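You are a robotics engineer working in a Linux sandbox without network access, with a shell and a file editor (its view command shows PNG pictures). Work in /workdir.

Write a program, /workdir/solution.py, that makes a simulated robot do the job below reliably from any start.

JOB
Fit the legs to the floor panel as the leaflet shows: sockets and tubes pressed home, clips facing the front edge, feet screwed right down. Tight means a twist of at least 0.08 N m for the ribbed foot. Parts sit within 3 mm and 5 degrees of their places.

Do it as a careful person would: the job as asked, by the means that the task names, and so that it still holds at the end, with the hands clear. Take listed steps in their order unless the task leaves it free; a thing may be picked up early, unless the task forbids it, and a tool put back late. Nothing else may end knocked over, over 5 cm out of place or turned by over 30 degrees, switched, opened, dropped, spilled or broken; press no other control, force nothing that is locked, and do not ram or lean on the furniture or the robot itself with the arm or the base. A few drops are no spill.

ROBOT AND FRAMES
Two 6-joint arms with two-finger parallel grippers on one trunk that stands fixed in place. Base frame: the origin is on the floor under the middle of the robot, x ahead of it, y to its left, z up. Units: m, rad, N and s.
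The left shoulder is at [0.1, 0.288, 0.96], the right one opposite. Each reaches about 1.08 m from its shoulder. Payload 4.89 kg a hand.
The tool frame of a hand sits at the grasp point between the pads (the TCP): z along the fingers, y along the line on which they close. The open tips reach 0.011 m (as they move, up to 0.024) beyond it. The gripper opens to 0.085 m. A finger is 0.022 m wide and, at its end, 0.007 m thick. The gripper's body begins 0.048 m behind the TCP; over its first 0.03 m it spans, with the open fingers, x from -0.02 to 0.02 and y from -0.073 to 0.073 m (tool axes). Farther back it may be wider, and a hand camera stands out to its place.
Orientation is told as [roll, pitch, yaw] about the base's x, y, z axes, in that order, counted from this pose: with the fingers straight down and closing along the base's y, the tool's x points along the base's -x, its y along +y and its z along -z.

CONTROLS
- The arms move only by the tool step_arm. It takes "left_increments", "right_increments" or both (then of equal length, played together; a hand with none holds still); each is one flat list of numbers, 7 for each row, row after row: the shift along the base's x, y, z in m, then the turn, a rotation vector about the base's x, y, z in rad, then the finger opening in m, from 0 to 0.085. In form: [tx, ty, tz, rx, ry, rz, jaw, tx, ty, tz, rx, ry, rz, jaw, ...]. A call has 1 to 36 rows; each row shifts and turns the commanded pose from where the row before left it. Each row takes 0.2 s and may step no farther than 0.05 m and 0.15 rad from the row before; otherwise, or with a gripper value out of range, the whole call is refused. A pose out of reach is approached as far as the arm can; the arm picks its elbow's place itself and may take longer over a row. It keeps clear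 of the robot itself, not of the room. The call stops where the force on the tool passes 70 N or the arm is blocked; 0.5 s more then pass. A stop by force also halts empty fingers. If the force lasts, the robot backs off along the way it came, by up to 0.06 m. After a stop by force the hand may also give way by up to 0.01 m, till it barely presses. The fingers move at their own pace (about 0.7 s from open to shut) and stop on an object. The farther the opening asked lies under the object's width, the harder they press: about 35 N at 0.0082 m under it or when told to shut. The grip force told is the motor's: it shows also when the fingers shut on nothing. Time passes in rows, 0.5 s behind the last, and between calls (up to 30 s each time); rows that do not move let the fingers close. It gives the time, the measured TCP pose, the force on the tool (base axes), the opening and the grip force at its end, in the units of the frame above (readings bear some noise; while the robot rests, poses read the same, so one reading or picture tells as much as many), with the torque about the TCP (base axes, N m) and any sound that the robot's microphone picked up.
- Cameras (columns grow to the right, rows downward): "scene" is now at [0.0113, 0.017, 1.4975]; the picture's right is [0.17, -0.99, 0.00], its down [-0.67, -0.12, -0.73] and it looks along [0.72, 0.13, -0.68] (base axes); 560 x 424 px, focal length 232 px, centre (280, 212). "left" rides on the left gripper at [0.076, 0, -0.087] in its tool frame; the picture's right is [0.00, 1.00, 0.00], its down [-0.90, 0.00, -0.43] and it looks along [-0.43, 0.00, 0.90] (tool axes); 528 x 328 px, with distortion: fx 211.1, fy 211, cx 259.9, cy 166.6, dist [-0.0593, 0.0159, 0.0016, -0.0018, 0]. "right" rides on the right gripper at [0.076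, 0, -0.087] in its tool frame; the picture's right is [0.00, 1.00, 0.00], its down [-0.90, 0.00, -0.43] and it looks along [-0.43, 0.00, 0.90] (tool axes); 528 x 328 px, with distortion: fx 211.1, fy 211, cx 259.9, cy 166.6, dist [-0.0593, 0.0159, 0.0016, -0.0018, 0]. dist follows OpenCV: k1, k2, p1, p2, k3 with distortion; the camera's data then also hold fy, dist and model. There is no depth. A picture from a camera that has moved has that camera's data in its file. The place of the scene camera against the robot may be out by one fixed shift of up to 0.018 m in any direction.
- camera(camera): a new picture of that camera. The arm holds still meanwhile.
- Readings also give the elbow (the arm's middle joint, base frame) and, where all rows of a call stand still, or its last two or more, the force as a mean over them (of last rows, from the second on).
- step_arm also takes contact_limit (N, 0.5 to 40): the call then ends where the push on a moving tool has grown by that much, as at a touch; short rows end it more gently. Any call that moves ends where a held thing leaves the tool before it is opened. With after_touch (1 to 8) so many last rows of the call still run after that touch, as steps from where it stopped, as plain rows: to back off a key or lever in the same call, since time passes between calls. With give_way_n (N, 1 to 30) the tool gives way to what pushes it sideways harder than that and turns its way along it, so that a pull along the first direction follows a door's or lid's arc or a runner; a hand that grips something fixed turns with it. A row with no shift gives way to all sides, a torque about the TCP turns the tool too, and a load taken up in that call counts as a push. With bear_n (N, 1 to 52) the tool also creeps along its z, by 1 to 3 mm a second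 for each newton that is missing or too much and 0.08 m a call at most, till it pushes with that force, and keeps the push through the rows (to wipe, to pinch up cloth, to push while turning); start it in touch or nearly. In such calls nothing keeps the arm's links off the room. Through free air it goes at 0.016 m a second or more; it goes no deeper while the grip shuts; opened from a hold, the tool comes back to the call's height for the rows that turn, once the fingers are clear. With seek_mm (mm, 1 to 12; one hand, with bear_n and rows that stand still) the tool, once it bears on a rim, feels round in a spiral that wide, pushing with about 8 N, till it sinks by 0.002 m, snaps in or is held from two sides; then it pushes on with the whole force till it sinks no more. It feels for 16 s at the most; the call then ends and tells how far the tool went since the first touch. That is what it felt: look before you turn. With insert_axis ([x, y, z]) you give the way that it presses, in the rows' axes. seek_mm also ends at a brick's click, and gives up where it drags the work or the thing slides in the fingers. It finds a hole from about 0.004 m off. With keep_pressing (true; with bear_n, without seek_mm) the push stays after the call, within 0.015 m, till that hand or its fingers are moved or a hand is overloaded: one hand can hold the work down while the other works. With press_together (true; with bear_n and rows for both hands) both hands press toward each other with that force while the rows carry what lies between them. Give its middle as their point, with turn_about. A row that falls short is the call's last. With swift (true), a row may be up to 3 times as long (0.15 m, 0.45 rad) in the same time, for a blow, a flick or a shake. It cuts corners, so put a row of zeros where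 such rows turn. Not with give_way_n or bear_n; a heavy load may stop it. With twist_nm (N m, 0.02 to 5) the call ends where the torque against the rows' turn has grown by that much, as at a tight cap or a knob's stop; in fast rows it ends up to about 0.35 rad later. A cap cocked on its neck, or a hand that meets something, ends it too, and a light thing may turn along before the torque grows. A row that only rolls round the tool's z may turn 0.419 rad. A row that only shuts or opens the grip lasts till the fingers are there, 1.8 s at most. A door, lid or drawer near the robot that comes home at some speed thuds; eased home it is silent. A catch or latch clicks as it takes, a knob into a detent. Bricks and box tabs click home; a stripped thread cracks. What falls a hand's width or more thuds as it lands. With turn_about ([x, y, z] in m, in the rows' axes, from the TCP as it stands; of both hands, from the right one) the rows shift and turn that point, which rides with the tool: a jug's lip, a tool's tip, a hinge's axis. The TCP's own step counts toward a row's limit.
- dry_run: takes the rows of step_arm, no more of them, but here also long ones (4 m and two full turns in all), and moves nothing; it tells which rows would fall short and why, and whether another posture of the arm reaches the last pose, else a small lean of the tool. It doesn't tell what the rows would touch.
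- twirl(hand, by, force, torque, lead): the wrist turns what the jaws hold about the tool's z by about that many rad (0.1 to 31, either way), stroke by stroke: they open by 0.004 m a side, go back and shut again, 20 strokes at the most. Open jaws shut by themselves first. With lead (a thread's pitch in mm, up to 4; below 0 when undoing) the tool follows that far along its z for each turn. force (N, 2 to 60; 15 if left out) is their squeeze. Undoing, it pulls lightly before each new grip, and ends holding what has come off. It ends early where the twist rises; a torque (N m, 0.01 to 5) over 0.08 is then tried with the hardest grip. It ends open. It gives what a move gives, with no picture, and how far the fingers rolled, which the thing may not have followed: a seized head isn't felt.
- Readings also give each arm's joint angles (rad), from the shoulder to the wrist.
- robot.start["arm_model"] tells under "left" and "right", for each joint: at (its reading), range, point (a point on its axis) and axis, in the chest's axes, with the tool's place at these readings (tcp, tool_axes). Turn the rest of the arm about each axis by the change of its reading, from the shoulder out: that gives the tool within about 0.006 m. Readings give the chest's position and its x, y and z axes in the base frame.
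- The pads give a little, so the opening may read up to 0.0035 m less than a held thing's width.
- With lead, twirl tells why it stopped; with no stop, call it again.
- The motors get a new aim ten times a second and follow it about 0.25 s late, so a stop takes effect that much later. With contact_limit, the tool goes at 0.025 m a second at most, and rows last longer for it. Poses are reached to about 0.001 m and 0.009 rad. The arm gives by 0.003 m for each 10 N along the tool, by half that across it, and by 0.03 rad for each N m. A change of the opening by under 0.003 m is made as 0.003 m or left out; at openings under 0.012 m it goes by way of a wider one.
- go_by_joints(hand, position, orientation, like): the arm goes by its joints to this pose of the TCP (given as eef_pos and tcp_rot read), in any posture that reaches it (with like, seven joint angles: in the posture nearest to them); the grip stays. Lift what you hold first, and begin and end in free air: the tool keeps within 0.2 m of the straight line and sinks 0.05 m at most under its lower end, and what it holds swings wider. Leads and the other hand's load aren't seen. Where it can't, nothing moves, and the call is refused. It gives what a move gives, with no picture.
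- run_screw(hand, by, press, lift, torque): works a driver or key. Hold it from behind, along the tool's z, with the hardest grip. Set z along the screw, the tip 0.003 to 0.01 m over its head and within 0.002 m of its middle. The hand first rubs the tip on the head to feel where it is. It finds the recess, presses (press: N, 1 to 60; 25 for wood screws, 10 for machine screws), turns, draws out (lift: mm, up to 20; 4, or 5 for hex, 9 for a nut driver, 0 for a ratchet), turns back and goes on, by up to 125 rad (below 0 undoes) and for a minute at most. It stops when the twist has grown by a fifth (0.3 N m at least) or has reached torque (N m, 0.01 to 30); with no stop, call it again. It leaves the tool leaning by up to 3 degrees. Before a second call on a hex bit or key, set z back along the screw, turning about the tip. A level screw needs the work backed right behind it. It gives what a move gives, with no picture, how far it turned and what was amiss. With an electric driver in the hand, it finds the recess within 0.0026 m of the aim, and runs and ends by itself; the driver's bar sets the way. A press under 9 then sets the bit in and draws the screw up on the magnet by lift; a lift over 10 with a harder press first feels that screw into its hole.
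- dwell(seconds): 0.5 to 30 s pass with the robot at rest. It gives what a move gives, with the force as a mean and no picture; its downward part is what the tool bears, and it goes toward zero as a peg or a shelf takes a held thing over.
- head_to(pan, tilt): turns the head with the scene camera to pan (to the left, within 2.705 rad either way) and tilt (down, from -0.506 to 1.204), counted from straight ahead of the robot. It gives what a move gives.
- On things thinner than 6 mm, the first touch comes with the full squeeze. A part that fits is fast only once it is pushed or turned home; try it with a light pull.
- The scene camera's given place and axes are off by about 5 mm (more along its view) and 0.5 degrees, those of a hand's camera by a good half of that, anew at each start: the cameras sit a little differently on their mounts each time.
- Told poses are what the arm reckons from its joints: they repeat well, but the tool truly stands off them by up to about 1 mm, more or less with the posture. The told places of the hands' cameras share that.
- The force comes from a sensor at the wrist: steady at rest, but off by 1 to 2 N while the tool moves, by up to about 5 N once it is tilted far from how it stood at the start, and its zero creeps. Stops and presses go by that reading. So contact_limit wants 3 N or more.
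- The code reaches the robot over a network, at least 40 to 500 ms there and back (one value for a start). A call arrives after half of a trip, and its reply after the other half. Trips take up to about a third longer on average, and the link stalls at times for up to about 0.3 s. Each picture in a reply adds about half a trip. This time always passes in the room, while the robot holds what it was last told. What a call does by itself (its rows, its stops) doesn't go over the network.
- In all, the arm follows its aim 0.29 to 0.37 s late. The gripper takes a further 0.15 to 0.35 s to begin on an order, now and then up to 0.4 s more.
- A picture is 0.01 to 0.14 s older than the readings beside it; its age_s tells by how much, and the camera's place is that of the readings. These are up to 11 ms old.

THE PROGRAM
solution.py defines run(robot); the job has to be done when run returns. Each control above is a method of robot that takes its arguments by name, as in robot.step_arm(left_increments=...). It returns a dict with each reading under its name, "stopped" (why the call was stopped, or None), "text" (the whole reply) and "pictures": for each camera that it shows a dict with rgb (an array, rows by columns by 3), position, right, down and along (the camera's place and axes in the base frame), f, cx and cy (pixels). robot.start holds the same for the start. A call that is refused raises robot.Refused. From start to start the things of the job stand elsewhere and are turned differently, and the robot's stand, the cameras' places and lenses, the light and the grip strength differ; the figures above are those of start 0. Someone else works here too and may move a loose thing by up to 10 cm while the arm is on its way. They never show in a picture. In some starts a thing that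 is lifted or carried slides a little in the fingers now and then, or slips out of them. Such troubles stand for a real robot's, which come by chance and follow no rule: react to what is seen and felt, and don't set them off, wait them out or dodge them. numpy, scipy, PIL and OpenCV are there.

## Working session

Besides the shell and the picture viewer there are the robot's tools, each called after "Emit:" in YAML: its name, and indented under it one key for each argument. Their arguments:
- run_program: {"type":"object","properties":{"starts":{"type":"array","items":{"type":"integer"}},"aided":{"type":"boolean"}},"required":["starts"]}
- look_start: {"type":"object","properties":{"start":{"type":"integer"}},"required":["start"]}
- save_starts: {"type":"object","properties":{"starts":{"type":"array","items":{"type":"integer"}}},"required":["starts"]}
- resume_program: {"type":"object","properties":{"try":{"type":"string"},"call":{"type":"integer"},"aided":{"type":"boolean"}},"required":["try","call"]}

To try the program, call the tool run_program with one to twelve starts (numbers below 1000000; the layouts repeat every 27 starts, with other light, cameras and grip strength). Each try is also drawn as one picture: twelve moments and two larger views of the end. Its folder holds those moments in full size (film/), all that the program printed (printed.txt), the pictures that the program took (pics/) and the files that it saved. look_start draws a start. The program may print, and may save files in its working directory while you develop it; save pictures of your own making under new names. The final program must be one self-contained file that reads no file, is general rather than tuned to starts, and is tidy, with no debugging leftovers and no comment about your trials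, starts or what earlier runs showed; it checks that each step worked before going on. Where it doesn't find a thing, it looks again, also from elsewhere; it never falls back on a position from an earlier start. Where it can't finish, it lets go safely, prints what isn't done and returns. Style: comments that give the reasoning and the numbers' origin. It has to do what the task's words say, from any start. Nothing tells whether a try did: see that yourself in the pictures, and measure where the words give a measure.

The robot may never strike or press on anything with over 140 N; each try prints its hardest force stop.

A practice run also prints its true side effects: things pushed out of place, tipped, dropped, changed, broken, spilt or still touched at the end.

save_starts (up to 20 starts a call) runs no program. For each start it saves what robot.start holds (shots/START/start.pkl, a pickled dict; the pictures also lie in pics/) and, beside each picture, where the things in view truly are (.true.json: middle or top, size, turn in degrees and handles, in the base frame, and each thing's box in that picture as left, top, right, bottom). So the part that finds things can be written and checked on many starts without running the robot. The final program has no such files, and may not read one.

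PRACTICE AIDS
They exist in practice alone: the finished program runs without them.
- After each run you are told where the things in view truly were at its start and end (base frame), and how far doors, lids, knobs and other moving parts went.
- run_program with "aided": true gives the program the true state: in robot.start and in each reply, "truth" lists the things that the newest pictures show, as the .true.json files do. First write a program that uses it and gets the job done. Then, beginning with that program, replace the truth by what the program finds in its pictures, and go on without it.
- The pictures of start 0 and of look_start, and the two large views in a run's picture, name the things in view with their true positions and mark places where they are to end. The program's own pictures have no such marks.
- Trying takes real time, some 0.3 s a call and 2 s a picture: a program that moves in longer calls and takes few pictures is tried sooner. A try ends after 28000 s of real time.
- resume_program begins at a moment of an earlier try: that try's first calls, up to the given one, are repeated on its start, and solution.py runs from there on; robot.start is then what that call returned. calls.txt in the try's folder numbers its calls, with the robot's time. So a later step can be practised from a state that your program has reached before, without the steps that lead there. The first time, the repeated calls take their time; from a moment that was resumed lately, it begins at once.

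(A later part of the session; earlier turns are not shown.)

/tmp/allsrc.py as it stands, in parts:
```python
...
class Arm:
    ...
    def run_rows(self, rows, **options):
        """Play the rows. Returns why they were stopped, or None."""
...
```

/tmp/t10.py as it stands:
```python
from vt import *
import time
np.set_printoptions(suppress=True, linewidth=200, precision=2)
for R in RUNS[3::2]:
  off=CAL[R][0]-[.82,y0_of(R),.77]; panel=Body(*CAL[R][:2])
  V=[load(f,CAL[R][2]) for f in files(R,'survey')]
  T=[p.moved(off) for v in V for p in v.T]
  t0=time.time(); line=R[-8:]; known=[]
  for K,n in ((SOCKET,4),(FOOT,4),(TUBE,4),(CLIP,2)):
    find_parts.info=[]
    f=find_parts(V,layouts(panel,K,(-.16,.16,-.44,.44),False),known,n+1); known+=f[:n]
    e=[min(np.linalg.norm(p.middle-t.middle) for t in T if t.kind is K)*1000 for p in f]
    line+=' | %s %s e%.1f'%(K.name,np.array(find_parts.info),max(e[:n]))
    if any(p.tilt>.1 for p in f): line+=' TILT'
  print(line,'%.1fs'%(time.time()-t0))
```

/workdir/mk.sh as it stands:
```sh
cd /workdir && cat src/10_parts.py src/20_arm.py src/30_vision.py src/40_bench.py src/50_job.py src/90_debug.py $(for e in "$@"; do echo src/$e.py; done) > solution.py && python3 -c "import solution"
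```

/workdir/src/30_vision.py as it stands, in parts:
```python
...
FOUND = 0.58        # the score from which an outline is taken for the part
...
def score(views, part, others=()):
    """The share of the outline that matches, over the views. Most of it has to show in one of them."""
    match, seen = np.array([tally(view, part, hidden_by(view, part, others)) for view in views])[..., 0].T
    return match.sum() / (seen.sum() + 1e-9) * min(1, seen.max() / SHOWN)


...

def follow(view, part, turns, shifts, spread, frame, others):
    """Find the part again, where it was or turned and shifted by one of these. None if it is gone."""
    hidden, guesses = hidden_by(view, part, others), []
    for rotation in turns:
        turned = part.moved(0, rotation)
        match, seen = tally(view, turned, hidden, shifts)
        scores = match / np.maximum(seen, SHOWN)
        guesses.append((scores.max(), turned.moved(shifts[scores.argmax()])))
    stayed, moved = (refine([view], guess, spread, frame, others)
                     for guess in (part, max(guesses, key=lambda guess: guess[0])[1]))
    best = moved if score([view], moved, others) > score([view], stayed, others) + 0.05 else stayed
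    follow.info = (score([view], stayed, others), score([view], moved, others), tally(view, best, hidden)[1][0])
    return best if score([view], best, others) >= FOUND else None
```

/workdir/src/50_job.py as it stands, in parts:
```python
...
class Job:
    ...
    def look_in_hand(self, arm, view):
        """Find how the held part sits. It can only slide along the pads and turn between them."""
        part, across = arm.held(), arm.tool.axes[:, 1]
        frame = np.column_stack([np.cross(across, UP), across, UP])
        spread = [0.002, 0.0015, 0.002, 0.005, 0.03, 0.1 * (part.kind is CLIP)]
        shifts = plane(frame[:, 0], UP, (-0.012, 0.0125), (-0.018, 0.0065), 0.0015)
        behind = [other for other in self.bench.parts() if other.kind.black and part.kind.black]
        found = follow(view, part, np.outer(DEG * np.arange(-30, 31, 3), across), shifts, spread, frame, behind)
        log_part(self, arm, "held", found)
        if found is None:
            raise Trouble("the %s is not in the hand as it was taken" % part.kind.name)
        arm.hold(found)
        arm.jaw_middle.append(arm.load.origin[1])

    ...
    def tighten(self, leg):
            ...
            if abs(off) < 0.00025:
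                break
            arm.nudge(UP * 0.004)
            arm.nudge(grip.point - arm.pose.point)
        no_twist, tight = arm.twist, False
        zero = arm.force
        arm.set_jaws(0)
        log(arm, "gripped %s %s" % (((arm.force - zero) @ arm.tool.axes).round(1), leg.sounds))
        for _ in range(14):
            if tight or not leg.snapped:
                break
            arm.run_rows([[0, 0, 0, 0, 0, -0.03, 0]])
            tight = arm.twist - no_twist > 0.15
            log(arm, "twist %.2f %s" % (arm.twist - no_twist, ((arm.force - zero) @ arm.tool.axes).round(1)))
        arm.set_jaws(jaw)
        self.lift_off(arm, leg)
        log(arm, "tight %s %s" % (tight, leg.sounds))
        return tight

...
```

View /tmp/m.png

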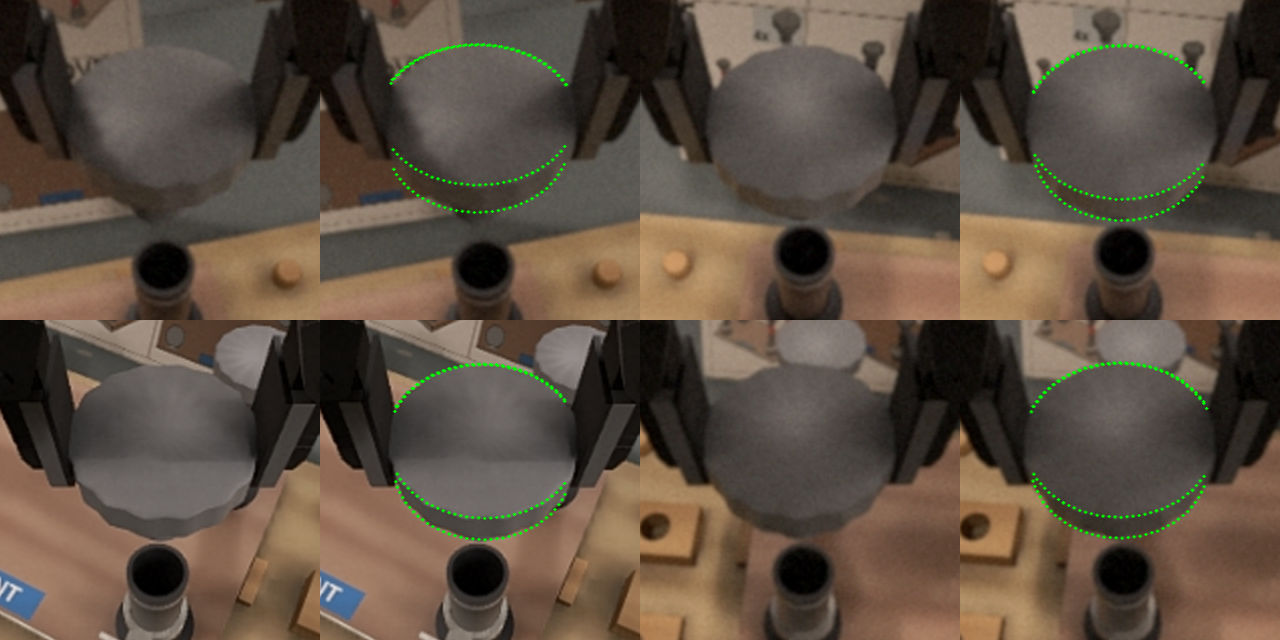

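```bash
cd /workdir && sed -i 's/RUNS\[3::2\]/RUNS/' /tmp/t10.py && time ./py /tmp/t10.py
```

```text
_start10 | socket [0.96 0.92 0.89 0.8  0.47] e0.2 | foot [0.94 0.9  0.9  0.9  0.48] e0.8 | tube [0.98 0.97 0.94 0.94 0.4 ] e0.8 | clip [0.98 0.93 0.49] e0.2 18.3s
_start11 | socket [0.95 0.93 0.93 0.92 0.44] e0.4 | foot [0.94 0.93 0.93 0.89 0.49] e0.5 | tube [0.98 0.96 0.93 0.92 0.39] e1.3 | clip [0.99 0.93 0.46] e0.4 13.7s
_start12 | socket [0.97 0.93 0.92 0.83 0.44] e0.5 | foot [0.93 0.92 0.91 0.91 0.49] e0.7 | tube [0.98 0.97 0.95 0.95 0.37] e0.8 | clip [0.99 0.98 0.46] e0.4 14.3s
_start13 | socket [0.96 0.9  0.88 0.86 0.4 ] e0.7 | foot [0.94 0.91 0.91 0.9  0.48] e0.6 | tube [0.97 0.97 0.94 0.91 0.35] e0.7 | clip [0.98 0.93 0.41] e0.3 14.4s
_start14 | socket [0.96 0.94 0.92 0.83 0.41] e0.2 | foot [0.93 0.92 0.91 0.9  0.51] e0.6 | tube [0.98 0.97 0.97 0.97 0.36] e0.9 | clip [0.98 0.97 0.48] e0.7 13.9s
_start15 | socket [0.97 0.95 0.89 0.65 0.43] e0.6 | foot [0.93 0.91 0.89 0.89 0.49] e0.5 | tube [0.99 0.95 0.94 0.89 0.35] e1.0 | clip [0.98 0.96 0.45] e0.3 15.1s
_start16 | socket [0.94 0.94 0.9  0.87 0.44] e0.4 | foot [0.93 0.92 0.91 0.89 0.49] e0.6 | tube [0.98 0.96 0.95 0.92 0.43] e1.1 | clip [0.98 0.93 0.44] e0.5 15.0s
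5_start7 | socket [0.97 0.93 0.9  0.81 0.43] e1.4 | foot [0.94 0.93 0.92 0.92 0.52] e1.2 | tube [0.97 0.96 0.95 0.36] e1.4 | clip [0.97 0.97 0.5 ] e0.5 14.0s
5_start3 | socket [0.97 0.96 0.94 0.84 0.44] e0.3 | foot [0.94 0.93 0.9  0.9  0.5 ] e0.7 | tube [0.98 0.98 0.98 0.97 0.39] e0.9 | clip [0.98 0.97 0.48] e0.2 14.2s
5_start4 | socket [0.96 0.92 0.88 0.83 0.42] e0.5 | foot [0.94 0.92 0.92 0.89 0.46] e0.7 | tube [0.96 0.9  0.9  0.84 0.36] e1.2 | clip [0.95 0.89 0.49] e0.4 13.5s
5_start5 | socket [0.96 0.94 0.93 0.86 0.42] e0.4 | foot [0.94 0.92 0.9  0.9  0.49] e0.4 | tube [0.97 0.97 0.96 0.95 0.4 ] e1.4 | clip [0.98 0.98 0.51] e0.6 14.3s
5_start9 | socket [0.96 0.94 0.93 0.73 0.43] e0.6 | foot [0.95 0.93 0.91 0.9  0.49] e0.7 | tube [0.98 0.97 0.97 0.94 0.37] e1.3 | clip [0.99 0.96 0.48] e0.6 13.7s
real	2m55.116s
user	2m54.788s
sys	0m0.548s
```

```bash
cd /workdir && for r in runs/036_start17 runs/036_start18; do grep -E "twist|gripped|tight|left .* sank|SIDE" $r/log.txt | awk '{ if ($3=="twist") printf "T%s ", $4; else if ($3=="left") printf "L%s ", $4; else if ($3=="gripped") printf "\n   grip%s %s %s ", $4,$5,$6; else if ($3=="SIDE") printf "SIDE "; else printf " => %s %s\n", $3,$4 }'; echo; done
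```

```text
L14.1 L12.6 L11.0 L9.3 L7.6 L6.1 L4.3 L2.8 L1.2 L-0.3 L-0.2 
   grip[-0.5 0.2 -2.5] T0.15 T0.14 T0.15 T0.15 T0.76  => tight True
L12.9 L9.4 L6.2 L2.6 L0.4 L-0.1 SIDE 
   grip[-0.3 0.1 0.1] T0.12 T0.14 T0.15  => tight True
L12.4 L9.0 L5.2 L1.7 L0.0 L0.2 
   grip[ 0.3 -0.3 T0.82  => tight True
L12.6 L8.9 L6.1 L2.2 L0.0 L-0.2 SIDE 
   grip[ 0.1 -0.2 T0.13 T0.15  => tight True

L15.0 L13.7 L12.3 L11.0 L9.6 L8.3 L7.0 L5.7 L4.3 L3.5 L2.0 L0.6 L0.5 
   grip[ 0.3 -0.1 T0.10 T0.13 T0.14 T0.14 T0.17  => tight True
L12.2 L8.9 L5.3 L1.7 L-0.2 L-0.2 
   grip[ 0.1 -0.1 T0.16  => tight True
L12.5 L9.6 L5.8 L2.5 L0.2 L0.1 SIDE 
   grip[ 0.1 -0.1 T0.12 T0.13 T0.13 T0.10 T0.14 T0.15  => tight True
L12.7 L9.0 L5.7 L2.0 L0.2 L-0.2 SIDE 
   grip[-0.6 0.2 -2.4] T0.14 T0.15 T0.14 T0.15 T0.15 T0.43  => tight True
```

```bash
cd /workdir && python3 - <<'EOF'
s=open('src/50_job.py').read()
s=s.replace('''        for _ in range(14):
            if tight or not leg.snapped:
                break
            arm.run_rows([[0, 0, 0, 0, 0, -0.03, 0]])
            tight = arm.twist - no_twist > 0.15
''','''        for _ in range(24):
            if tight or not leg.snapped:
                break
            arm.run_rows([[0, 0, 0, 0, 0, -0.02, 0]])
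            tight = arm.twist - no_twist > 0.25
''')
s=s.replace("shifts, spread, frame, behind)\n","shifts, spread, frame, behind, 0.4)\n")
open('src/50_job.py','w').write(s)
s=open('src/30_vision.py').read()
s=s.replace("def follow(view, part, turns, shifts, spread, frame, others):","def follow(view, part, turns, shifts, spread, frame, others, least=FOUND):")
s=s.replace("score([view], best, others) >= FOUND else None","score([view], best, others) >= least else None")
open('src/30_vision.py','w').write(s)
EOF
sh mk.sh
```

```text
(no output)
```

Emit:
run_program:
  starts: [19,20,21,22,23,24,25,26]
  aided: true

```text
start 19: the program ran to its end; ended at 1502 s after 602 calls; force stops 0; side effects: none; picture: runs/037_start19/film.png
truly, at the start (base frame, m): plinth clip middle [0.937, 0.603, 0.766], turned -130.0 degrees; plinth clip middle [0.913, -0.158, 0.766], turned -90.0 degrees; leg socket middle [0.727, 0.482, 0.771], turned -90.0 degrees; leg tube middle [0.915, 0.46, 0.804], turned -90.0 degrees; ribbed foot middle [0.82, 0.482, 0.778], turned -90.0 degrees; leg socket middle [0.727, 0.577, 0.771], turned -90.0 degrees; leg tube middle [0.915, 0.525, 0.804], turned -90.0 degrees; ribbed foot middle [0.82, 0.577, 0.778], turned -90.0 degrees; leg socket middle [0.727, -0.042, 0.771], turned -90.0 degrees; leg tube middle [0.915, -0.02, 0.804], turned -90.0 degrees; ribbed foot middle [0.82, -0.042, 0.778], turned -90.0 degrees; leg socket middle [0.727, -0.137, 0.771], turned -90.0 degrees; leg tube middle [0.915, -0.085, 0.804], turned -90.0 degrees; ribbed foot middle [0.82, -0.137, 0.778], turned -90.0 degrees; unit floor panel middle [0.82, 0.22, 0.761], turned -90.0 degrees; leg kit board middle [0.815, 0.22, 0.758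], turned -90.0 degrees
truly, at the end (base frame, m): plinth clip middle [0.744, 0.356, 0.81], turned -91.0 degrees; plinth clip middle [0.743, 0.086, 0.81], turned -89.0 degrees; leg socket middle [0.891, 0.355, 0.778], turned -100.0 degrees; leg tube middle [0.891, 0.355, 0.827], turned -128.0 degrees; ribbed foot middle [0.891, 0.355, 0.881], turned -108.0 degrees; leg socket middle [0.751, 0.356, 0.778], turned -108.0 degrees; leg tube middle [0.751, 0.356, 0.827], turned 32.0 degrees; ribbed foot middle [0.751, 0.356, 0.881], turned 27.0 degrees; leg socket middle [0.89, 0.085, 0.778], turned -78.0 degrees; leg tube middle [0.89, 0.085, 0.827], turned -76.0 degrees; ribbed foot middle [0.89, 0.085, 0.881], turned -83.0 degrees; leg socket middle [0.75, 0.086, 0.778], turned -79.0 degrees; leg tube middle [0.75, 0.086, 0.827], turned 142.0 degrees; ribbed foot middle [0.75, 0.086, 0.881], turned 144.0 degrees

start 20: the program ran to its end; ended at 1244 s after 515 calls; force stops 0; side effects: none; picture: runs/037_start20/film.png
truly, at the start (base frame, m): plinth clip middle [0.936, 0.557, 0.766], turned -171.0 degrees; plinth clip middle [0.913, -0.208, 0.766], turned -90.0 degrees; leg socket middle [0.727, 0.432, 0.771], turned -90.0 degrees; leg tube middle [0.915, 0.41, 0.804], turned -90.0 degrees; ribbed foot middle [0.82, 0.432, 0.778], turned -90.0 degrees; leg socket middle [0.727, 0.527, 0.771], turned -90.0 degrees; leg tube middle [0.915, 0.475, 0.804], turned -90.0 degrees; ribbed foot middle [0.82, 0.527, 0.778], turned -90.0 degrees; leg socket middle [0.727, -0.092, 0.771], turned -90.0 degrees; leg tube middle [0.915, -0.07, 0.804], turned -90.0 degrees; ribbed foot middle [0.82, -0.092, 0.778], turned -90.0 degrees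; leg socket middle [0.727, -0.187, 0.771], turned -90.0 degrees; leg tube middle [0.915, -0.135, 0.804], turned -90.0 degrees; ribbed foot middle [0.82, -0.187, 0.778], turned -90.0 degrees; unit floor panel middle [0.82, 0.17, 0.761], turned -90.0 degrees; leg kit board middle [0.815, 0.17, 0.758], turned -90.0 degrees
truly, at the end (base frame, m): plinth clip middle [0.743, 0.305, 0.81], turned -90.0 degrees; plinth clip middle [0.743, 0.036, 0.81], turned -91.0 degrees; leg socket middle [0.89, 0.305, 0.778], turned -101.0 degrees; leg tube middle [0.89, 0.305, 0.827], turned -130.0 degrees; ribbed foot middle [0.89, 0.305, 0.881], turned -102.0 degrees; leg socket middle [0.75, 0.305, 0.778], turned -107.0 degrees; leg tube middle [0.75, 0.305, 0.827], turned -103.0 degrees; ribbed foot middle [0.75, 0.305, 0.881], turned -107.0 degrees; leg socket middle [0.89, 0.035, 0.778], turned -77.0 degrees; leg tube middle [0.889, 0.034, 0.827], turned -117.0 degrees; ribbed foot middle [0.889, 0.034, 0.881], turned -84.0 degrees; leg socket middle [0.75, 0.035, 0.778], turned -76.0 degrees; leg tube middle [0.75, 0.035, 0.827], turned 147.0 degrees; ribbed foot middle [0.75, 0.035, 0.881], turned 147.0 degrees

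start 21: the program ran to its end; ended at 1326 s after 558 calls; force stops 0; side effects: none; picture: runs/037_start21/film.png
truly, at the start (base frame, m): plinth clip middle [0.935, 0.551, 0.766], turned -65.0 degrees; plinth clip middle [0.94, -0.225, 0.766], turned -99.0 degrees; leg socket middle [0.727, 0.432, 0.771], turned -90.0 degrees; leg tube middle [0.915, 0.41, 0.804], turned -90.0 degrees; ribbed foot middle [0.82, 0.432, 0.778], turned -90.0 degrees; leg socket middle [0.727, 0.527, 0.771], turned -90.0 degrees; leg tube middle [0.915, 0.475, 0.804], turned -90.0 degrees; ribbed foot middle [0.82, 0.527, 0.778], turned -90.0 degrees; leg socket middle [0.727, -0.092, 0.771], turned -90.0 degrees; leg tube middle [0.915, -0.07, 0.804], turned -90.0 degrees; ribbed foot middle [0.82, -0.092, 0.778], turned -90.0 degrees; leg socket middle [0.727, -0.187, 0.771], turned -90.0 degrees; leg tube middle [0.915, -0.135, 0.804], turned -90.0 degrees; ribbed foot middle [0.82, -0.187, 0.778], turned -90.0 degrees
truly, at the end (base frame, m): plinth clip middle [0.743, 0.306, 0.81], turned -90.0 degrees; plinth clip middle [0.743, 0.037, 0.81], turned -98.0 degrees; leg socket middle [0.89, 0.305, 0.778], turned -100.0 degrees; leg tube middle [0.889, 0.305, 0.827], turned -131.0 degrees; ribbed foot middle [0.889, 0.305, 0.881], turned -104.0 degrees; leg socket middle [0.75, 0.306, 0.778], turned -108.0 degrees; leg tube middle [0.749, 0.306, 0.827], turned -110.0 degrees; ribbed foot middle [0.749, 0.306, 0.881], turned -115.0 degrees; leg socket middle [0.889, 0.035, 0.778], turned -78.0 degrees; leg tube middle [0.889, 0.035, 0.827], turned -27.0 degrees; ribbed foot middle [0.889, 0.035, 0.881], turned 7.0 degrees; leg socket middle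 [0.749, 0.036, 0.778], turned -77.0 degrees; leg tube middle [0.749, 0.036, 0.827], turned -24.0 degrees; ribbed foot middle [0.749, 0.036, 0.881], turned -24.0 degrees

start 22: the program ran to its end; ended at 1331 s after 561 calls; force stops 0; side effects: none; picture: runs/037_start22/film.png
truly, at the start (base frame, m): plinth clip middle [0.913, 0.548, 0.766], turned -90.0 degrees; plinth clip middle [0.913, -0.208, 0.766], turned -90.0 degrees; leg socket middle [0.727, 0.432, 0.771], turned -90.0 degrees; leg tube middle [0.915, 0.41, 0.804], turned -90.0 degrees; ribbed foot middle [0.82, 0.432, 0.778], turned -90.0 degrees; leg socket middle [0.727, 0.527, 0.771], turned -90.0 degrees; leg tube middle [0.915, 0.475, 0.804], turned -90.0 degrees; ribbed foot middle [0.82, 0.527, 0.778], turned -90.0 degrees; leg socket middle [0.727, -0.092, 0.771], turned -90.0 degrees; leg tube middle [0.915, -0.07, 0.804], turned -90.0 degrees; ribbed foot middle [0.82, -0.092, 0.778], turned -90.0 degrees; leg socket middle [0.727, -0.187, 0.771], turned -90.0 degrees; leg tube middle [0.915, -0.135, 0.804], turned -90.0 degrees; ribbed foot middle [0.82, -0.187, 0.778], turned -90.0 degrees; unit floor panel middle [0.82, 0.17, 0.761], turned -90.0 degrees; leg kit board middle [0.815, 0.17, 0.758], turned -90.0 degrees
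truly, at the end (base frame, m): plinth clip middle [0.744, 0.305, 0.81], turned -92.0 degrees; plinth clip middle [0.743, 0.036, 0.81], turned -90.0 degrees; leg socket middle [0.89, 0.305, 0.778], turned -99.0 degrees; leg tube middle [0.89, 0.306, 0.827], turned -131.0 degrees; ribbed foot middle [0.89, 0.306, 0.881], turned -103.0 degrees; leg socket middle [0.75, 0.305, 0.778], turned -109.0 degrees; leg tube middle [0.75, 0.305, 0.827], turned 133.0 degrees; ribbed foot middle [0.75, 0.305, 0.881], turned 128.0 degrees; leg socket middle [0.89, 0.035, 0.778], turned -83.0 degrees; leg tube middle [0.89, 0.035, 0.827], turned -125.0 degrees; ribbed foot middle [0.89, 0.035, 0.881], turned -83.0 degrees; leg socket middle [0.75, 0.035, 0.778], turned -76.0 degrees; leg tube middle [0.75, 0.035, 0.827], turned 109.0 degrees; ribbed foot middle [0.75, 0.035, 0.881], turned 109.0 degrees

start 23: the program ran to its end; ended at 1280 s after 629 calls; force stops 0; side effects: none; picture: runs/037_start23/film.png
truly, at the start (base frame, m): plinth clip middle [0.937, 0.559, 0.766], turned -76.0 degrees; plinth clip middle [0.94, -0.207, 0.766], turned -50.0 degrees; leg socket middle [0.727, 0.432, 0.771], turned -90.0 degrees; leg tube middle [0.915, 0.41, 0.804], turned -90.0 degrees; ribbed foot middle [0.82, 0.432, 0.778], turned -90.0 degrees; leg socket middle [0.727, 0.527, 0.771], turned -90.0 degrees; leg tube middle [0.915, 0.475, 0.804], turned -90.0 degrees; ribbed foot middle [0.82, 0.527, 0.778], turned -90.0 degrees; leg socket middle [0.727, -0.092, 0.771], turned -90.0 degrees; leg tube middle [0.915, -0.07, 0.804], turned -90.0 degrees; ribbed foot middle [0.82, -0.092, 0.778], turned -90.0 degrees; leg socket middle [0.727, -0.187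, 0.771], turned -90.0 degrees; leg tube middle [0.915, -0.135, 0.804], turned -90.0 degrees; ribbed foot middle [0.82, -0.187, 0.778], turned -90.0 degrees; unit floor panel middle [0.82, 0.17, 0.761], turned -90.0 degrees; leg kit board middle [0.815, 0.17, 0.758], turned -90.0 degrees
truly, at the end (base frame, m): plinth clip middle [0.743, 0.305, 0.81], turned -90.0 degrees; plinth clip middle [0.744, 0.035, 0.81], turned -90.0 degrees; leg socket middle [0.89, 0.305, 0.778], turned -99.0 degrees; leg tube middle [0.89, 0.305, 0.827], turned 82.0 degrees; ribbed foot middle [0.89, 0.305, 0.881], turned 110.0 degrees; leg socket middle [0.75, 0.305, 0.778], turned -108.0 degrees; leg tube middle [0.75, 0.305, 0.827], turned -145.0 degrees; ribbed foot middle [0.75, 0.305, 0.881], turned -148.0 degrees; leg socket middle [0.891, 0.035, 0.778], turned -77.0 degrees; leg tube middle [0.891, 0.035, 0.827], turned -171.0 degrees; ribbed foot middle [0.891, 0.035, 0.881], turned -136.0 degrees; leg socket middle [0.751, 0.035, 0.778], turned -76.0 degrees; leg tube middle [0.751, 0.035, 0.827], turned 119.0 degrees; ribbed foot middle [0.751, 0.035, 0.881], turned 117.0 degrees

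start 24: the program ran to its end; ended at 1137 s after 528 calls; force stops 0; side effects: none; picture: runs/037_start24/film.png
truly, at the start (base frame, m): plinth clip middle [0.913, 0.548, 0.766], turned -90.0 degrees; plinth clip middle [0.913, -0.208, 0.766], turned -90.0 degrees; leg socket middle [0.727, 0.432, 0.771], turned -90.0 degrees; leg tube middle [0.915, 0.41, 0.804], turned -90.0 degrees; ribbed foot middle [0.82, 0.432, 0.778], turned -90.0 degrees; leg socket middle [0.727, 0.527, 0.771], turned -90.0 degrees; leg tube middle [0.915, 0.475, 0.804], turned -90.0 degrees; ribbed foot middle [0.82, 0.527, 0.778], turned -90.0 degrees; leg socket middle [0.727, -0.092, 0.771], turned -90.0 degrees; leg tube middle [0.915, -0.07, 0.804], turned -90.0 degrees; ribbed foot middle [0.82, -0.092, 0.778], turned -90.0 degrees; leg socket middle [0.727, -0.187, 0.771], turned -90.0 degrees; leg tube middle [0.915, -0.135, 0.804], turned -90.0 degrees; ribbed foot middle [0.82, -0.187, 0.778], turned -90.0 degrees; unit floor panel middle [0.82, 0.17, 0.761], turned -90.0 degrees; leg kit board middle [0.815, 0.17, 0.758], turned -90.0 degrees
truly, at the end (base frame, m): plinth clip middle [0.743, 0.305, 0.81], turned -91.0 degrees; plinth clip middle [0.743, 0.036, 0.81], turned -92.0 degrees; leg socket middle [0.89, 0.305, 0.778], turned -99.0 degrees; leg tube middle [0.89, 0.306, 0.827], turned -132.0 degrees; ribbed foot middle [0.89, 0.306, 0.881], turned -103.0 degrees; leg socket middle [0.75, 0.305, 0.778], turned -108.0 degrees; leg tube middle [0.75, 0.306, 0.827], turned -108.0 degrees; ribbed foot middle [0.75, 0.306, 0.881], turned -111.0 degrees; leg socket middle [0.89, 0.035, 0.778], turned -77.0 degrees; leg tube middle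 [0.89, 0.035, 0.827], turned -117.0 degrees; ribbed foot middle [0.89, 0.035, 0.881], turned -84.0 degrees; leg socket middle [0.75, 0.035, 0.778], turned -77.0 degrees; leg tube middle [0.75, 0.035, 0.827], turned 135.0 degrees; ribbed foot middle [0.75, 0.035, 0.881], turned 134.0 degrees

start 25: the program ran to its end; ended at 1157 s after 491 calls; force stops 0; side effects: none; picture: runs/037_start25/film.png
truly, at the start (base frame, m): plinth clip middle [0.913, 0.548, 0.766], turned -90.0 degrees; plinth clip middle [0.939, -0.216, 0.766], turned -71.0 degrees; leg socket middle [0.727, 0.432, 0.771], turned -90.0 degrees; leg tube middle [0.915, 0.41, 0.804], turned -90.0 degrees; ribbed foot middle [0.82, 0.432, 0.778], turned -90.0 degrees; leg socket middle [0.727, 0.527, 0.771], turned -90.0 degrees; leg tube middle [0.915, 0.475, 0.804], turned -90.0 degrees; ribbed foot middle [0.82, 0.527, 0.778], turned -90.0 degrees; leg socket middle [0.727, -0.092, 0.771], turned -90.0 degrees; leg tube middle [0.915, -0.07, 0.804], turned -90.0 degrees; ribbed foot middle [0.82, -0.092, 0.778], turned -90.0 degrees; leg socket middle [0.727, -0.187, 0.771], turned -90.0 degrees; leg tube middle [0.915, -0.135, 0.804], turned -90.0 degrees; ribbed foot middle [0.82, -0.187, 0.778], turned -90.0 degrees; unit floor panel middle [0.82, 0.17, 0.761], turned -90.0 degrees; leg kit board middle [0.815, 0.17, 0.758], turned -90.0 degrees
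truly, at the end (base frame, m): plinth clip middle [0.743, 0.305, 0.81], turned -93.0 degrees; plinth clip middle [0.743, 0.035, 0.81], turned -91.0 degrees; leg socket middle [0.89, 0.305, 0.778], turned -100.0 degrees; leg tube middle [0.89, 0.305, 0.827], turned -130.0 degrees; ribbed foot middle [0.89, 0.305, 0.881], turned -102.0 degrees; leg socket middle [0.75, 0.305, 0.778], turned -108.0 degrees; leg tube middle [0.75, 0.305, 0.827], turned -103.0 degrees; ribbed foot middle [0.75, 0.305, 0.881], turned -107.0 degrees; leg socket middle [0.89, 0.035, 0.778], turned -77.0 degrees; leg tube middle [0.891, 0.035, 0.827], turned -115.0 degrees; ribbed foot middle [0.891, 0.035, 0.881], turned -82.0 degrees; leg socket middle [0.75, 0.035, 0.778], turned -76.0 degrees; leg tube middle [0.75, 0.035, 0.827], turned 92.0 degrees; ribbed foot middle [0.75, 0.035, 0.881], turned 94.0 degrees
truly, parts that move: laser bracket slides from 0 (shut) to 160 (open) mm: -0 at the start, -0 to -0 on the way, -0 at the end; laser pole crank turns from 0 (shut) to 2880 (open) degrees: -0 at the start, -0 to -0 on the way, -0 at the end

start 26: the program ran to its end; ended at 1253 s after 564 calls; force stops 0; side effects: none; picture: runs/037_start26/film.png
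truly, at the start (base frame, m): plinth clip middle [0.905, 0.607, 0.766], turned 21.0 degrees; plinth clip middle [0.911, -0.161, 0.766], turned -152.0 degrees; leg socket middle [0.727, 0.482, 0.771], turned -90.0 degrees; leg tube middle [0.915, 0.46, 0.804], turned -90.0 degrees; ribbed foot middle [0.82, 0.482, 0.778], turned -90.0 degrees; leg socket middle [0.727, 0.577, 0.771], turned -90.0 degrees; leg tube middle [0.915, 0.525, 0.804], turned -90.0 degrees; ribbed foot middle [0.82, 0.577, 0.778], turned -90.0 degrees; leg socket middle [0.727, -0.042, 0.771], turned -90.0 degrees; leg tube middle [0.915, -0.02, 0.804], turned -90.0 degrees; ribbed foot middle [0.82, -0.042, 0.778], turned -90.0 degrees; leg socket middle [0.727, -0.137, 0.771], turned -90.0 degrees; leg tube middle [0.915, -0.085, 0.804], turned -90.0 degrees; ribbed foot middle [0.82, -0.137, 0.778], turned -90.0 degrees
truly, at the end (base frame, m): plinth clip middle [0.744, 0.355, 0.81], turned -93.0 degrees; plinth clip middle [0.744, 0.085, 0.81], turned -92.0 degrees; leg socket middle [0.89, 0.355, 0.778], turned -100.0 degrees; leg tube middle [0.89, 0.355, 0.827], turned 94.0 degrees; ribbed foot middle [0.89, 0.355, 0.881], turned 112.0 degrees; leg socket middle [0.75, 0.355, 0.778], turned -109.0 degrees; leg tube middle [0.75, 0.355, 0.827], turned -119.0 degrees; ribbed foot middle [0.75, 0.355, 0.881], turned -124.0 degrees; leg socket middle [0.891, 0.085, 0.778], turned -77.0 degrees; leg tube middle [0.891, 0.085, 0.827], turned -77.0 degrees; ribbed foot middle [0.891, 0.085, 0.881], turned -83.0 degrees; leg socket middle [0.751, 0.085, 0.778], turned -77.0 degrees; leg tube middle [0.751, 0.085, 0.827], turned 119.0 degrees; ribbed foot middle [0.751, 0.085, 0.881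], turned 120.0 degrees
```

```bash
cd /workdir; for r in runs/037_*; do echo "== $r"; grep -E "TROUBLE|STOP|FALLEN|NONE|thud|load at|peck [1-9]|found " $r/log.txt | cut -c1-220; grep -E "twist|gripped|tight|left .* sank|SIDE|^foot" $r/log.txt | awk '{ if ($3=="twist") {n++; t=$4} else if ($3=="left") printf "."; else if ($3=="gripped") {n=0; t=0} else if ($3=="SIDE") printf "S"; else if ($1=="foot") printf " | "; else printf "(%d:%s %s)", n,t,substr($4,1,1) }'; echo; done
```

```text
== runs/037_start19
found 14 [0.96 0.93 0.92 0.81 0.94 0.9  0.89 0.87 0.97 0.97 0.96 0.94 1.   0.97] cpu 18.862230407
 | .............(24:0.08 F).(9:0.72 T)........S(21:0.59 T) | ......S(11:0.76 T).........S(13:0.31 T)
== runs/037_start20
found 14 [0.97 0.94 0.89 0.83 0.93 0.92 0.91 0.88 0.97 0.96 0.94 0.93 1.   0.98] cpu 18.163554168
 | ............(15:-0.01 F).(4:0.83 T).......(1:0.53 T) | ......S(11:0.60 T).......(5:0.46 T)
== runs/037_start21
found 14 [0.96 0.92 0.91 0.83 0.93 0.91 0.9  0.89 0.96 0.96 0.95 0.93 0.97 0.95] cpu 19.177092007
      [call 200 386.6 STOP stopped in row 4 (left hand): the held thing left the tool; the commanded pose is now the measured one]
 | ...................S(5:0.01 F)....S(9:0.58 T).......(1:0.40 T) | ............S(1:0.50 T).......(1:0.39 T)
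== runs/037_start22
found 14 [0.96 0.95 0.93 0.87 0.94 0.93 0.9  0.87 0.98 0.98 0.95 0.93 0.98 0.97] cpu 17.580482006
      [call 249 526.6 STOP stopped in row 3 (left hand): the held thing left the tool; the commanded pose is now the measured one]
TROUBLE the left arm was stopped: stopped in row 3 (left hand): the held thing left the tool; the commanded pose is now the measured one
   load at trouble 0.0304
 | ..............(6:0.01 F).(11:0.02 F).(1:0.42 T).......(2:0.42 T) | ......S(8:0.29 T).......S(10:0.33 T)
== runs/037_start23
found 14 [0.95 0.92 0.9  0.86 0.92 0.92 0.89 0.87 0.96 0.94 0.93 0.89 0.99 0.93] cpu 17.459900014
      p034 near [0.17 0.37 1.  ] NONE
TROUBLE the clip is no longer where it was
 | .............S(12:0.53 T).......S(9:0.55 T) | ......S(8:0.70 T).......S(24:0.00 F).(6:-0.01 F)S(1:0.52 T)
== runs/037_start24
found 14 [0.95 0.92 0.91 0.87 0.93 0.91 0.91 0.88 0.98 0.97 0.97 0.93 0.98 0.96] cpu 17.435351437
    865.7 r peck 1 touched False depth 4.9 [ 0.   0.  -0.2] | [0.749  0.0356 0.9145] h0.40 l0.2 F[-0.1  0.1  0.1] o0.0536
 | .............(9:-0.07 F).(7:0.53 T).......(1:0.43 T) | ......S(8:0.52 T).......(4:0.75 T)
== runs/037_start25
found 14 [0.93 0.92 0.91 0.86 0.94 0.92 0.9  0.88 0.96 0.95 0.93 0.91 0.98 0.93] cpu 19.458483646
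 | .............(12:0.31 T).......(6:0.78 T) | ......S(4:0.54 T).......(8:0.47 T)
== runs/037_start26
found 14 [0.94 0.92 0.91 0.9  0.93 0.92 0.91 0.89 0.98 0.96 0.95 0.9  0.99 0.96] cpu 18.891319975
 | ............(15:0.42 T).......S(11:0.65 T) | ......S(12:0.43 T)............S(2:0.00 F).(1:0.38 T)
```

```bash
cd /workdir && echo 21; sed -n '/^clip front right/,/^clip front left/p' runs/037_start21/log.txt | cut -c1-190;  sed -n '/^foot front right/,/^foot front left/p' runs/037_start21/log.txt | cut -c1-150; echo; echo 22; grep -B14 -A14 TROUBLE runs/037_start22/log.txt | cut -c1-170
```

```text
21
clip front right
      p032 near [0.98 0.98 1.  ] clip [ 0.9472 -0.2247  0.7698] err [ 0.2  1.4 -0.2] tilt 0.0/0 dyaw 0.4
      p033 held [0.9  0.63 0.88] clip [0.7886 0.0386 0.9618] err [ 0.8  1.3 -0.2] tilt 1.1/0 dyaw 0.4
      p033 leg [0.75 0.81 0.67] tube [0.75   0.0348 0.8787] err [ 1.  -0.2 -0.3] tilt 0.0/0
    454.6 r miss [-0.5 -0.2  0.2] | [0.7501 0.0335 0.9045] h-0.03 l0.2 F[-0.2 -0.4  0.2] o0.0416
    459.4 r peck 0 touched False depth 74.2 [0.6 0.3 0.2] | [0.7503 0.0342 0.8265] h-0.04 l0.2 F[ 0.4 -0.1  0.4] o0.0416
   leg front right [ 0.5 -1.   0. ] ['snap']
clip front left
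foot front right
      p043 near [0.92 0.92 1.  ] foot [ 0.8191 -0.1858  0.8016] err [-0.9  1.2 -0.4] tilt 0.0/0
      p044 held [0.78 0.79 0.67] foot [0.7507 0.0359 0.9917] err [-0.3  0.9 -0.3] tilt 0.1/0
      p044 leg [0.89 0.89 0.68] tube [0.751  0.0368 0.8787] err [ 1.   1.8 -0.3] tilt 0.0/0
   1005.8 r miss [-0.6 -0.7  0.1] | [0.7505 0.0355 0.9227] h0.41 l-0.1 F[ 0.4 -0.2 -0.5] o0.0531
      [call 453 1008.1 heard 'pop']
   1008.1 r peck 0 touched False depth 3.5 [ 0.1 -0.4  0.8] | [0.7508 0.0355 0.9153] h0.41 l-0.1 F[ 0.5 -0.6  0.3] o0.0531
      [call 454 1009.5 heard 'snap']
    987.4 l strokes 0.00 2.49 -3.16 | [0.5206 0.5388 1.0394] h0.00 l-0.2 F[-0.1 -0.3 -0.3] o0.0680
   1028.1 l top 0.4 | [0.751  0.0367 0.9326] h2.49 l-0.2 F[-0.2  0.1  0.5] o0.0359
      [call 464 1033.2 heard 'pop']
   1033.2 l left 14.3 sank 1.7 [-0.2 -1.7  7.6] ['snap', 'pop', 'snap', 'pop'] | [0.7512 0.0364 0.9309] h-3.16 l-0.2 F[-0.7 -1.7  7.5] o0.0367
   1044.0 l left 11.6 sank 2.7 [-1.  -0.4  5.6] ['snap', 'pop', 'snap', 'pop'] | [0.7507 0.0364 0.9282] h-3.16 l0.1 F[-1.5 -0.4  5.5] o0.0363
   1054.7 l left 9.1 sank 2.5 [-0.2 -1.   4.3] ['snap', 'pop', 'snap', 'pop'] | [0.7505 0.0367 0.9257] h-3.16 l0.1 F[-0.7 -1.   4.2] o0.0363
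   1065.4 l left 6.4 sank 2.7 [-0.5 -1.   5.6] ['snap', 'pop', 'snap', 'pop'] | [0.7512 0.0366 0.923 ] h-3.15 l0.1 F[-1.  -1.   5.5] o0.0363
   1076.1 l left 3.8 sank 2.6 [-1.6 -0.5  5.4] ['snap', 'pop', 'snap', 'pop'] | [0.7512 0.0367 0.9204] h-3.16 l0.1 F[-2.1 -0.5  5.3] o0.0363
   1086.8 l left 1.4 sank 2.4 [-1.2 -0.8  8. ] ['snap', 'pop', 'snap', 'pop'] | [0.7514 0.0369 0.918 ] h-3.15 l0.2 F[-1.7 -0.8  7.9] o0.0367
   1097.5 l left 2.0 sank -0.6 [4.9 0.  6.6] ['snap', 'pop', 'snap', 'pop'] | [0.7529 0.0366 0.9186] h-3.16 l-0.5 F[4.4 0.  6.5] o0.0367
   1108.2 l left 1.6 sank 0.4 [ 0.8 -0.4  6. ] ['snap', 'pop', 'snap', 'pop'] | [0.7513 0.0369 0.9182] h-3.16 l-0.4 F[ 0.3 -0.4  5.9] o0.0363
   1118.9 l left 1.6 sank 0.0 [ 0.4 -2.   7.7] ['snap', 'pop', 'snap', 'pop'] | [0.7519 0.036  0.9182] h-3.16 l-0.2 F[-0.1 -2.   7.6] o0.0367
   1129.7 l left 1.7 sank -0.1 [ 2.1 -0.3  7. ] ['snap', 'pop', 'snap', 'pop'] | [0.7521 0.0367 0.9183] h-3.16 l-0.5 F[ 1.6 -0.3  6.9] o0.0363
   1140.4 l left 1.5 sank 0.2 [ 0.7 -1.1  5.9] ['snap', 'pop', 'snap', 'pop'] | [0.752  0.0369 0.9181] h-3.16 l-0.2 F[ 0.2 -1.1  5.8] o0.0363
   1151.1 l left 1.6 sank -0.1 [ 2.5 -1.4  6.9] ['snap', 'pop', 'snap', 'pop'] | [0.7524 0.0368 0.9182] h-3.15 l-0.3 F[ 2.  -1.4  6.8] o0.0363
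   1152.7 l SIDE Pose(point=array([0.75102527, 0.03680975, 0.84767661]), heading=np.float64(0.017178042179772257), lean=np.float64(0.9599310885968813)
      [call 497 1173.7 heard 'snap']
   1173.7 l pressed 23 ['snap', 'pop', 'snap', 'pop', 'snap'] | [0.7516 0.0351 0.8466] h0.02 l55.6 F[-4.2 -1.3 16.5] o0.0315
      p045 leg [0.73 0.72 1.  ] foot [0.7472 0.0366 0.9061] err [-1.8  1.7  1.1] tilt 0.2/0
   1183.6 l off -0.78 (middle 0.89) | [0.7504 0.0361 0.8993] h-0.13 l-0.1 F[-0.1  0.  -0.3] o0.0685
   1186.9 l off -0.14 (middle 0.89) | [0.7472 0.0359 0.8991] h-0.13 l-0.1 F[ 0.  -0.2  0.3] o0.0685
   1188.9 l gripped [ 0.2 -0.1  0. ] ['snap', 'pop', 'snap', 'pop', 'snap'] | [0.7472 0.0358 0.8992] h-0.13 l-0.1 F[-0.2 -0.3  0.3] o0.0536
   1189.9 l twist 0.50 [ 0.3 -0.3 -0.1] | [0.7472 0.0358 0.8992] h-0.13 l-0.1 F[-0.3 -0.5  0.4] o0.0536
   1192.4 l tight True ['snap', 'pop', 'snap', 'pop', 'snap'] | [0.7475 0.0358 0.946 ] h-0.15 l-0.1 F[-0.3 -0.7 -0.5] o0.0680
   leg front right [-2.3  0.9  0. ] ['snap', 'pop', 'snap', 'pop', 'snap']
foot front left

22
      [call 222 464.8 heard 'snap']
    464.8 l pressed 19 ['snap'] | [0.7505 0.3045 0.8909] h0.01 l0.3 F[-1.3  0.2 17.9] o0.0224
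    466.7 l rim after 1.6 [-0.3 -0.2 -0.1] | [0.7499 0.3044 0.8919] h0.01 l-0.1 F[-0.2 -0.7 -0.2] o0.0220
   leg front left [-0.3 -0.3  0. ] ['snap']
clip front right
      p032 near [0.97 0.97 1.  ] clip [ 0.9194 -0.2076  0.7695] err [-0.6  0.4 -0.5] tilt 0.0/0 dyaw 0.3
      p033 held [0.88 0.88 0.89] clip [0.7894 0.0351 0.9613] err [-0.5  0.2 -0.7] tilt 1.1/1 dyaw 0.9
      p033 leg [0.74 0.75 0.68] tube [0.7493 0.035  0.8783] err [-0.7  0.  -0.7] tilt 0.0/0
    497.2 r miss [-0.2  0.1  0.5] | [0.7491 0.0349 0.904 ] h-0.02 l-0.0 F[0.2 0.4 0. ] o0.0416
    502.2 r peck 0 touched False depth 74.7 [0.5 0.3 0.3] | [0.7485 0.0354 0.8258] h-0.02 l-0.0 F[0.7 0.7 0.3] o0.0416
   leg front right [0.1 0.3 0. ] ['snap']
clip front left
      p034 near [0.97 0.97 1.  ] clip [0.9198 0.5473 0.7695] err [-0.2 -0.7 -0.5] tilt 0.0/0 dyaw -0.3
      [call 249 526.6 STOP stopped in row 3 (left hand): the held thing left the tool; the commanded pose is now the measured one]
TROUBLE the left arm was stopped: stopped in row 3 (left hand): the held thing left the tool; the commanded pose is now the measured one
   load at trouble 0.0304
clip front left
      p037 near [0.97 0.97 1.  ] clip [0.9363 0.5482 0.7701] err [-0.7 -0.7  0.1] tilt 0.0/0 dyaw -0.6
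      p038 held [0.87 0.87 0.89] clip [0.789  0.3035 0.9606] err [ 0.1 -0.3 -0.4] tilt 0.9/0 dyaw -0.0
      p038 leg [0.77 0.77 0.67] tube [0.7501 0.3041 0.8783] err [ 0.1 -0.9 -0.7] tilt 0.0/0
    571.2 l miss [-0.6 -0.1  0.2] | [0.7517 0.3042 0.9043] h0.02 l0.1 F[ 0.  -0.5  0. ] o0.0416
    577.3 l peck 0 touched False depth 73.5 [0.5 1.3 0.1] | [0.7511 0.3044 0.827 ] h0.02 l0.1 F[0.5 0.8 0.1] o0.0416
   leg front left [ 0.4 -0.6  0. ] ['snap']
foot rear right
      p039 near [0.8 0.8 1. ] foot [ 0.8191 -0.0921  0.8019] err [-0.9 -0.1 -0.1] tilt 0.0/0
      p040 held [0.73 0.59 0.67] foot [0.8778 0.039  0.9906] err [ 0.1 -0.7 -1.4] tilt 1.0/1
      p040 leg [0.95 0.94 0.71] tube [0.8898 0.0342 0.8783] err [-0.2 -0.8 -0.7] tilt 0.0/0
    601.1 l miss [ 0.3 -0.2  0. ] | [0.8886 0.0349 0.9244] h-0.26 l6.0 F[0.1 0.  0. ] o0.0539
    602.5 l peck 0 touched False depth 3.5 [-0.1  0.   0.1] | [0.8888 0.0349 0.9169] h-0.26 l6.0 F[0.  0.  0.1] o0.0539
```

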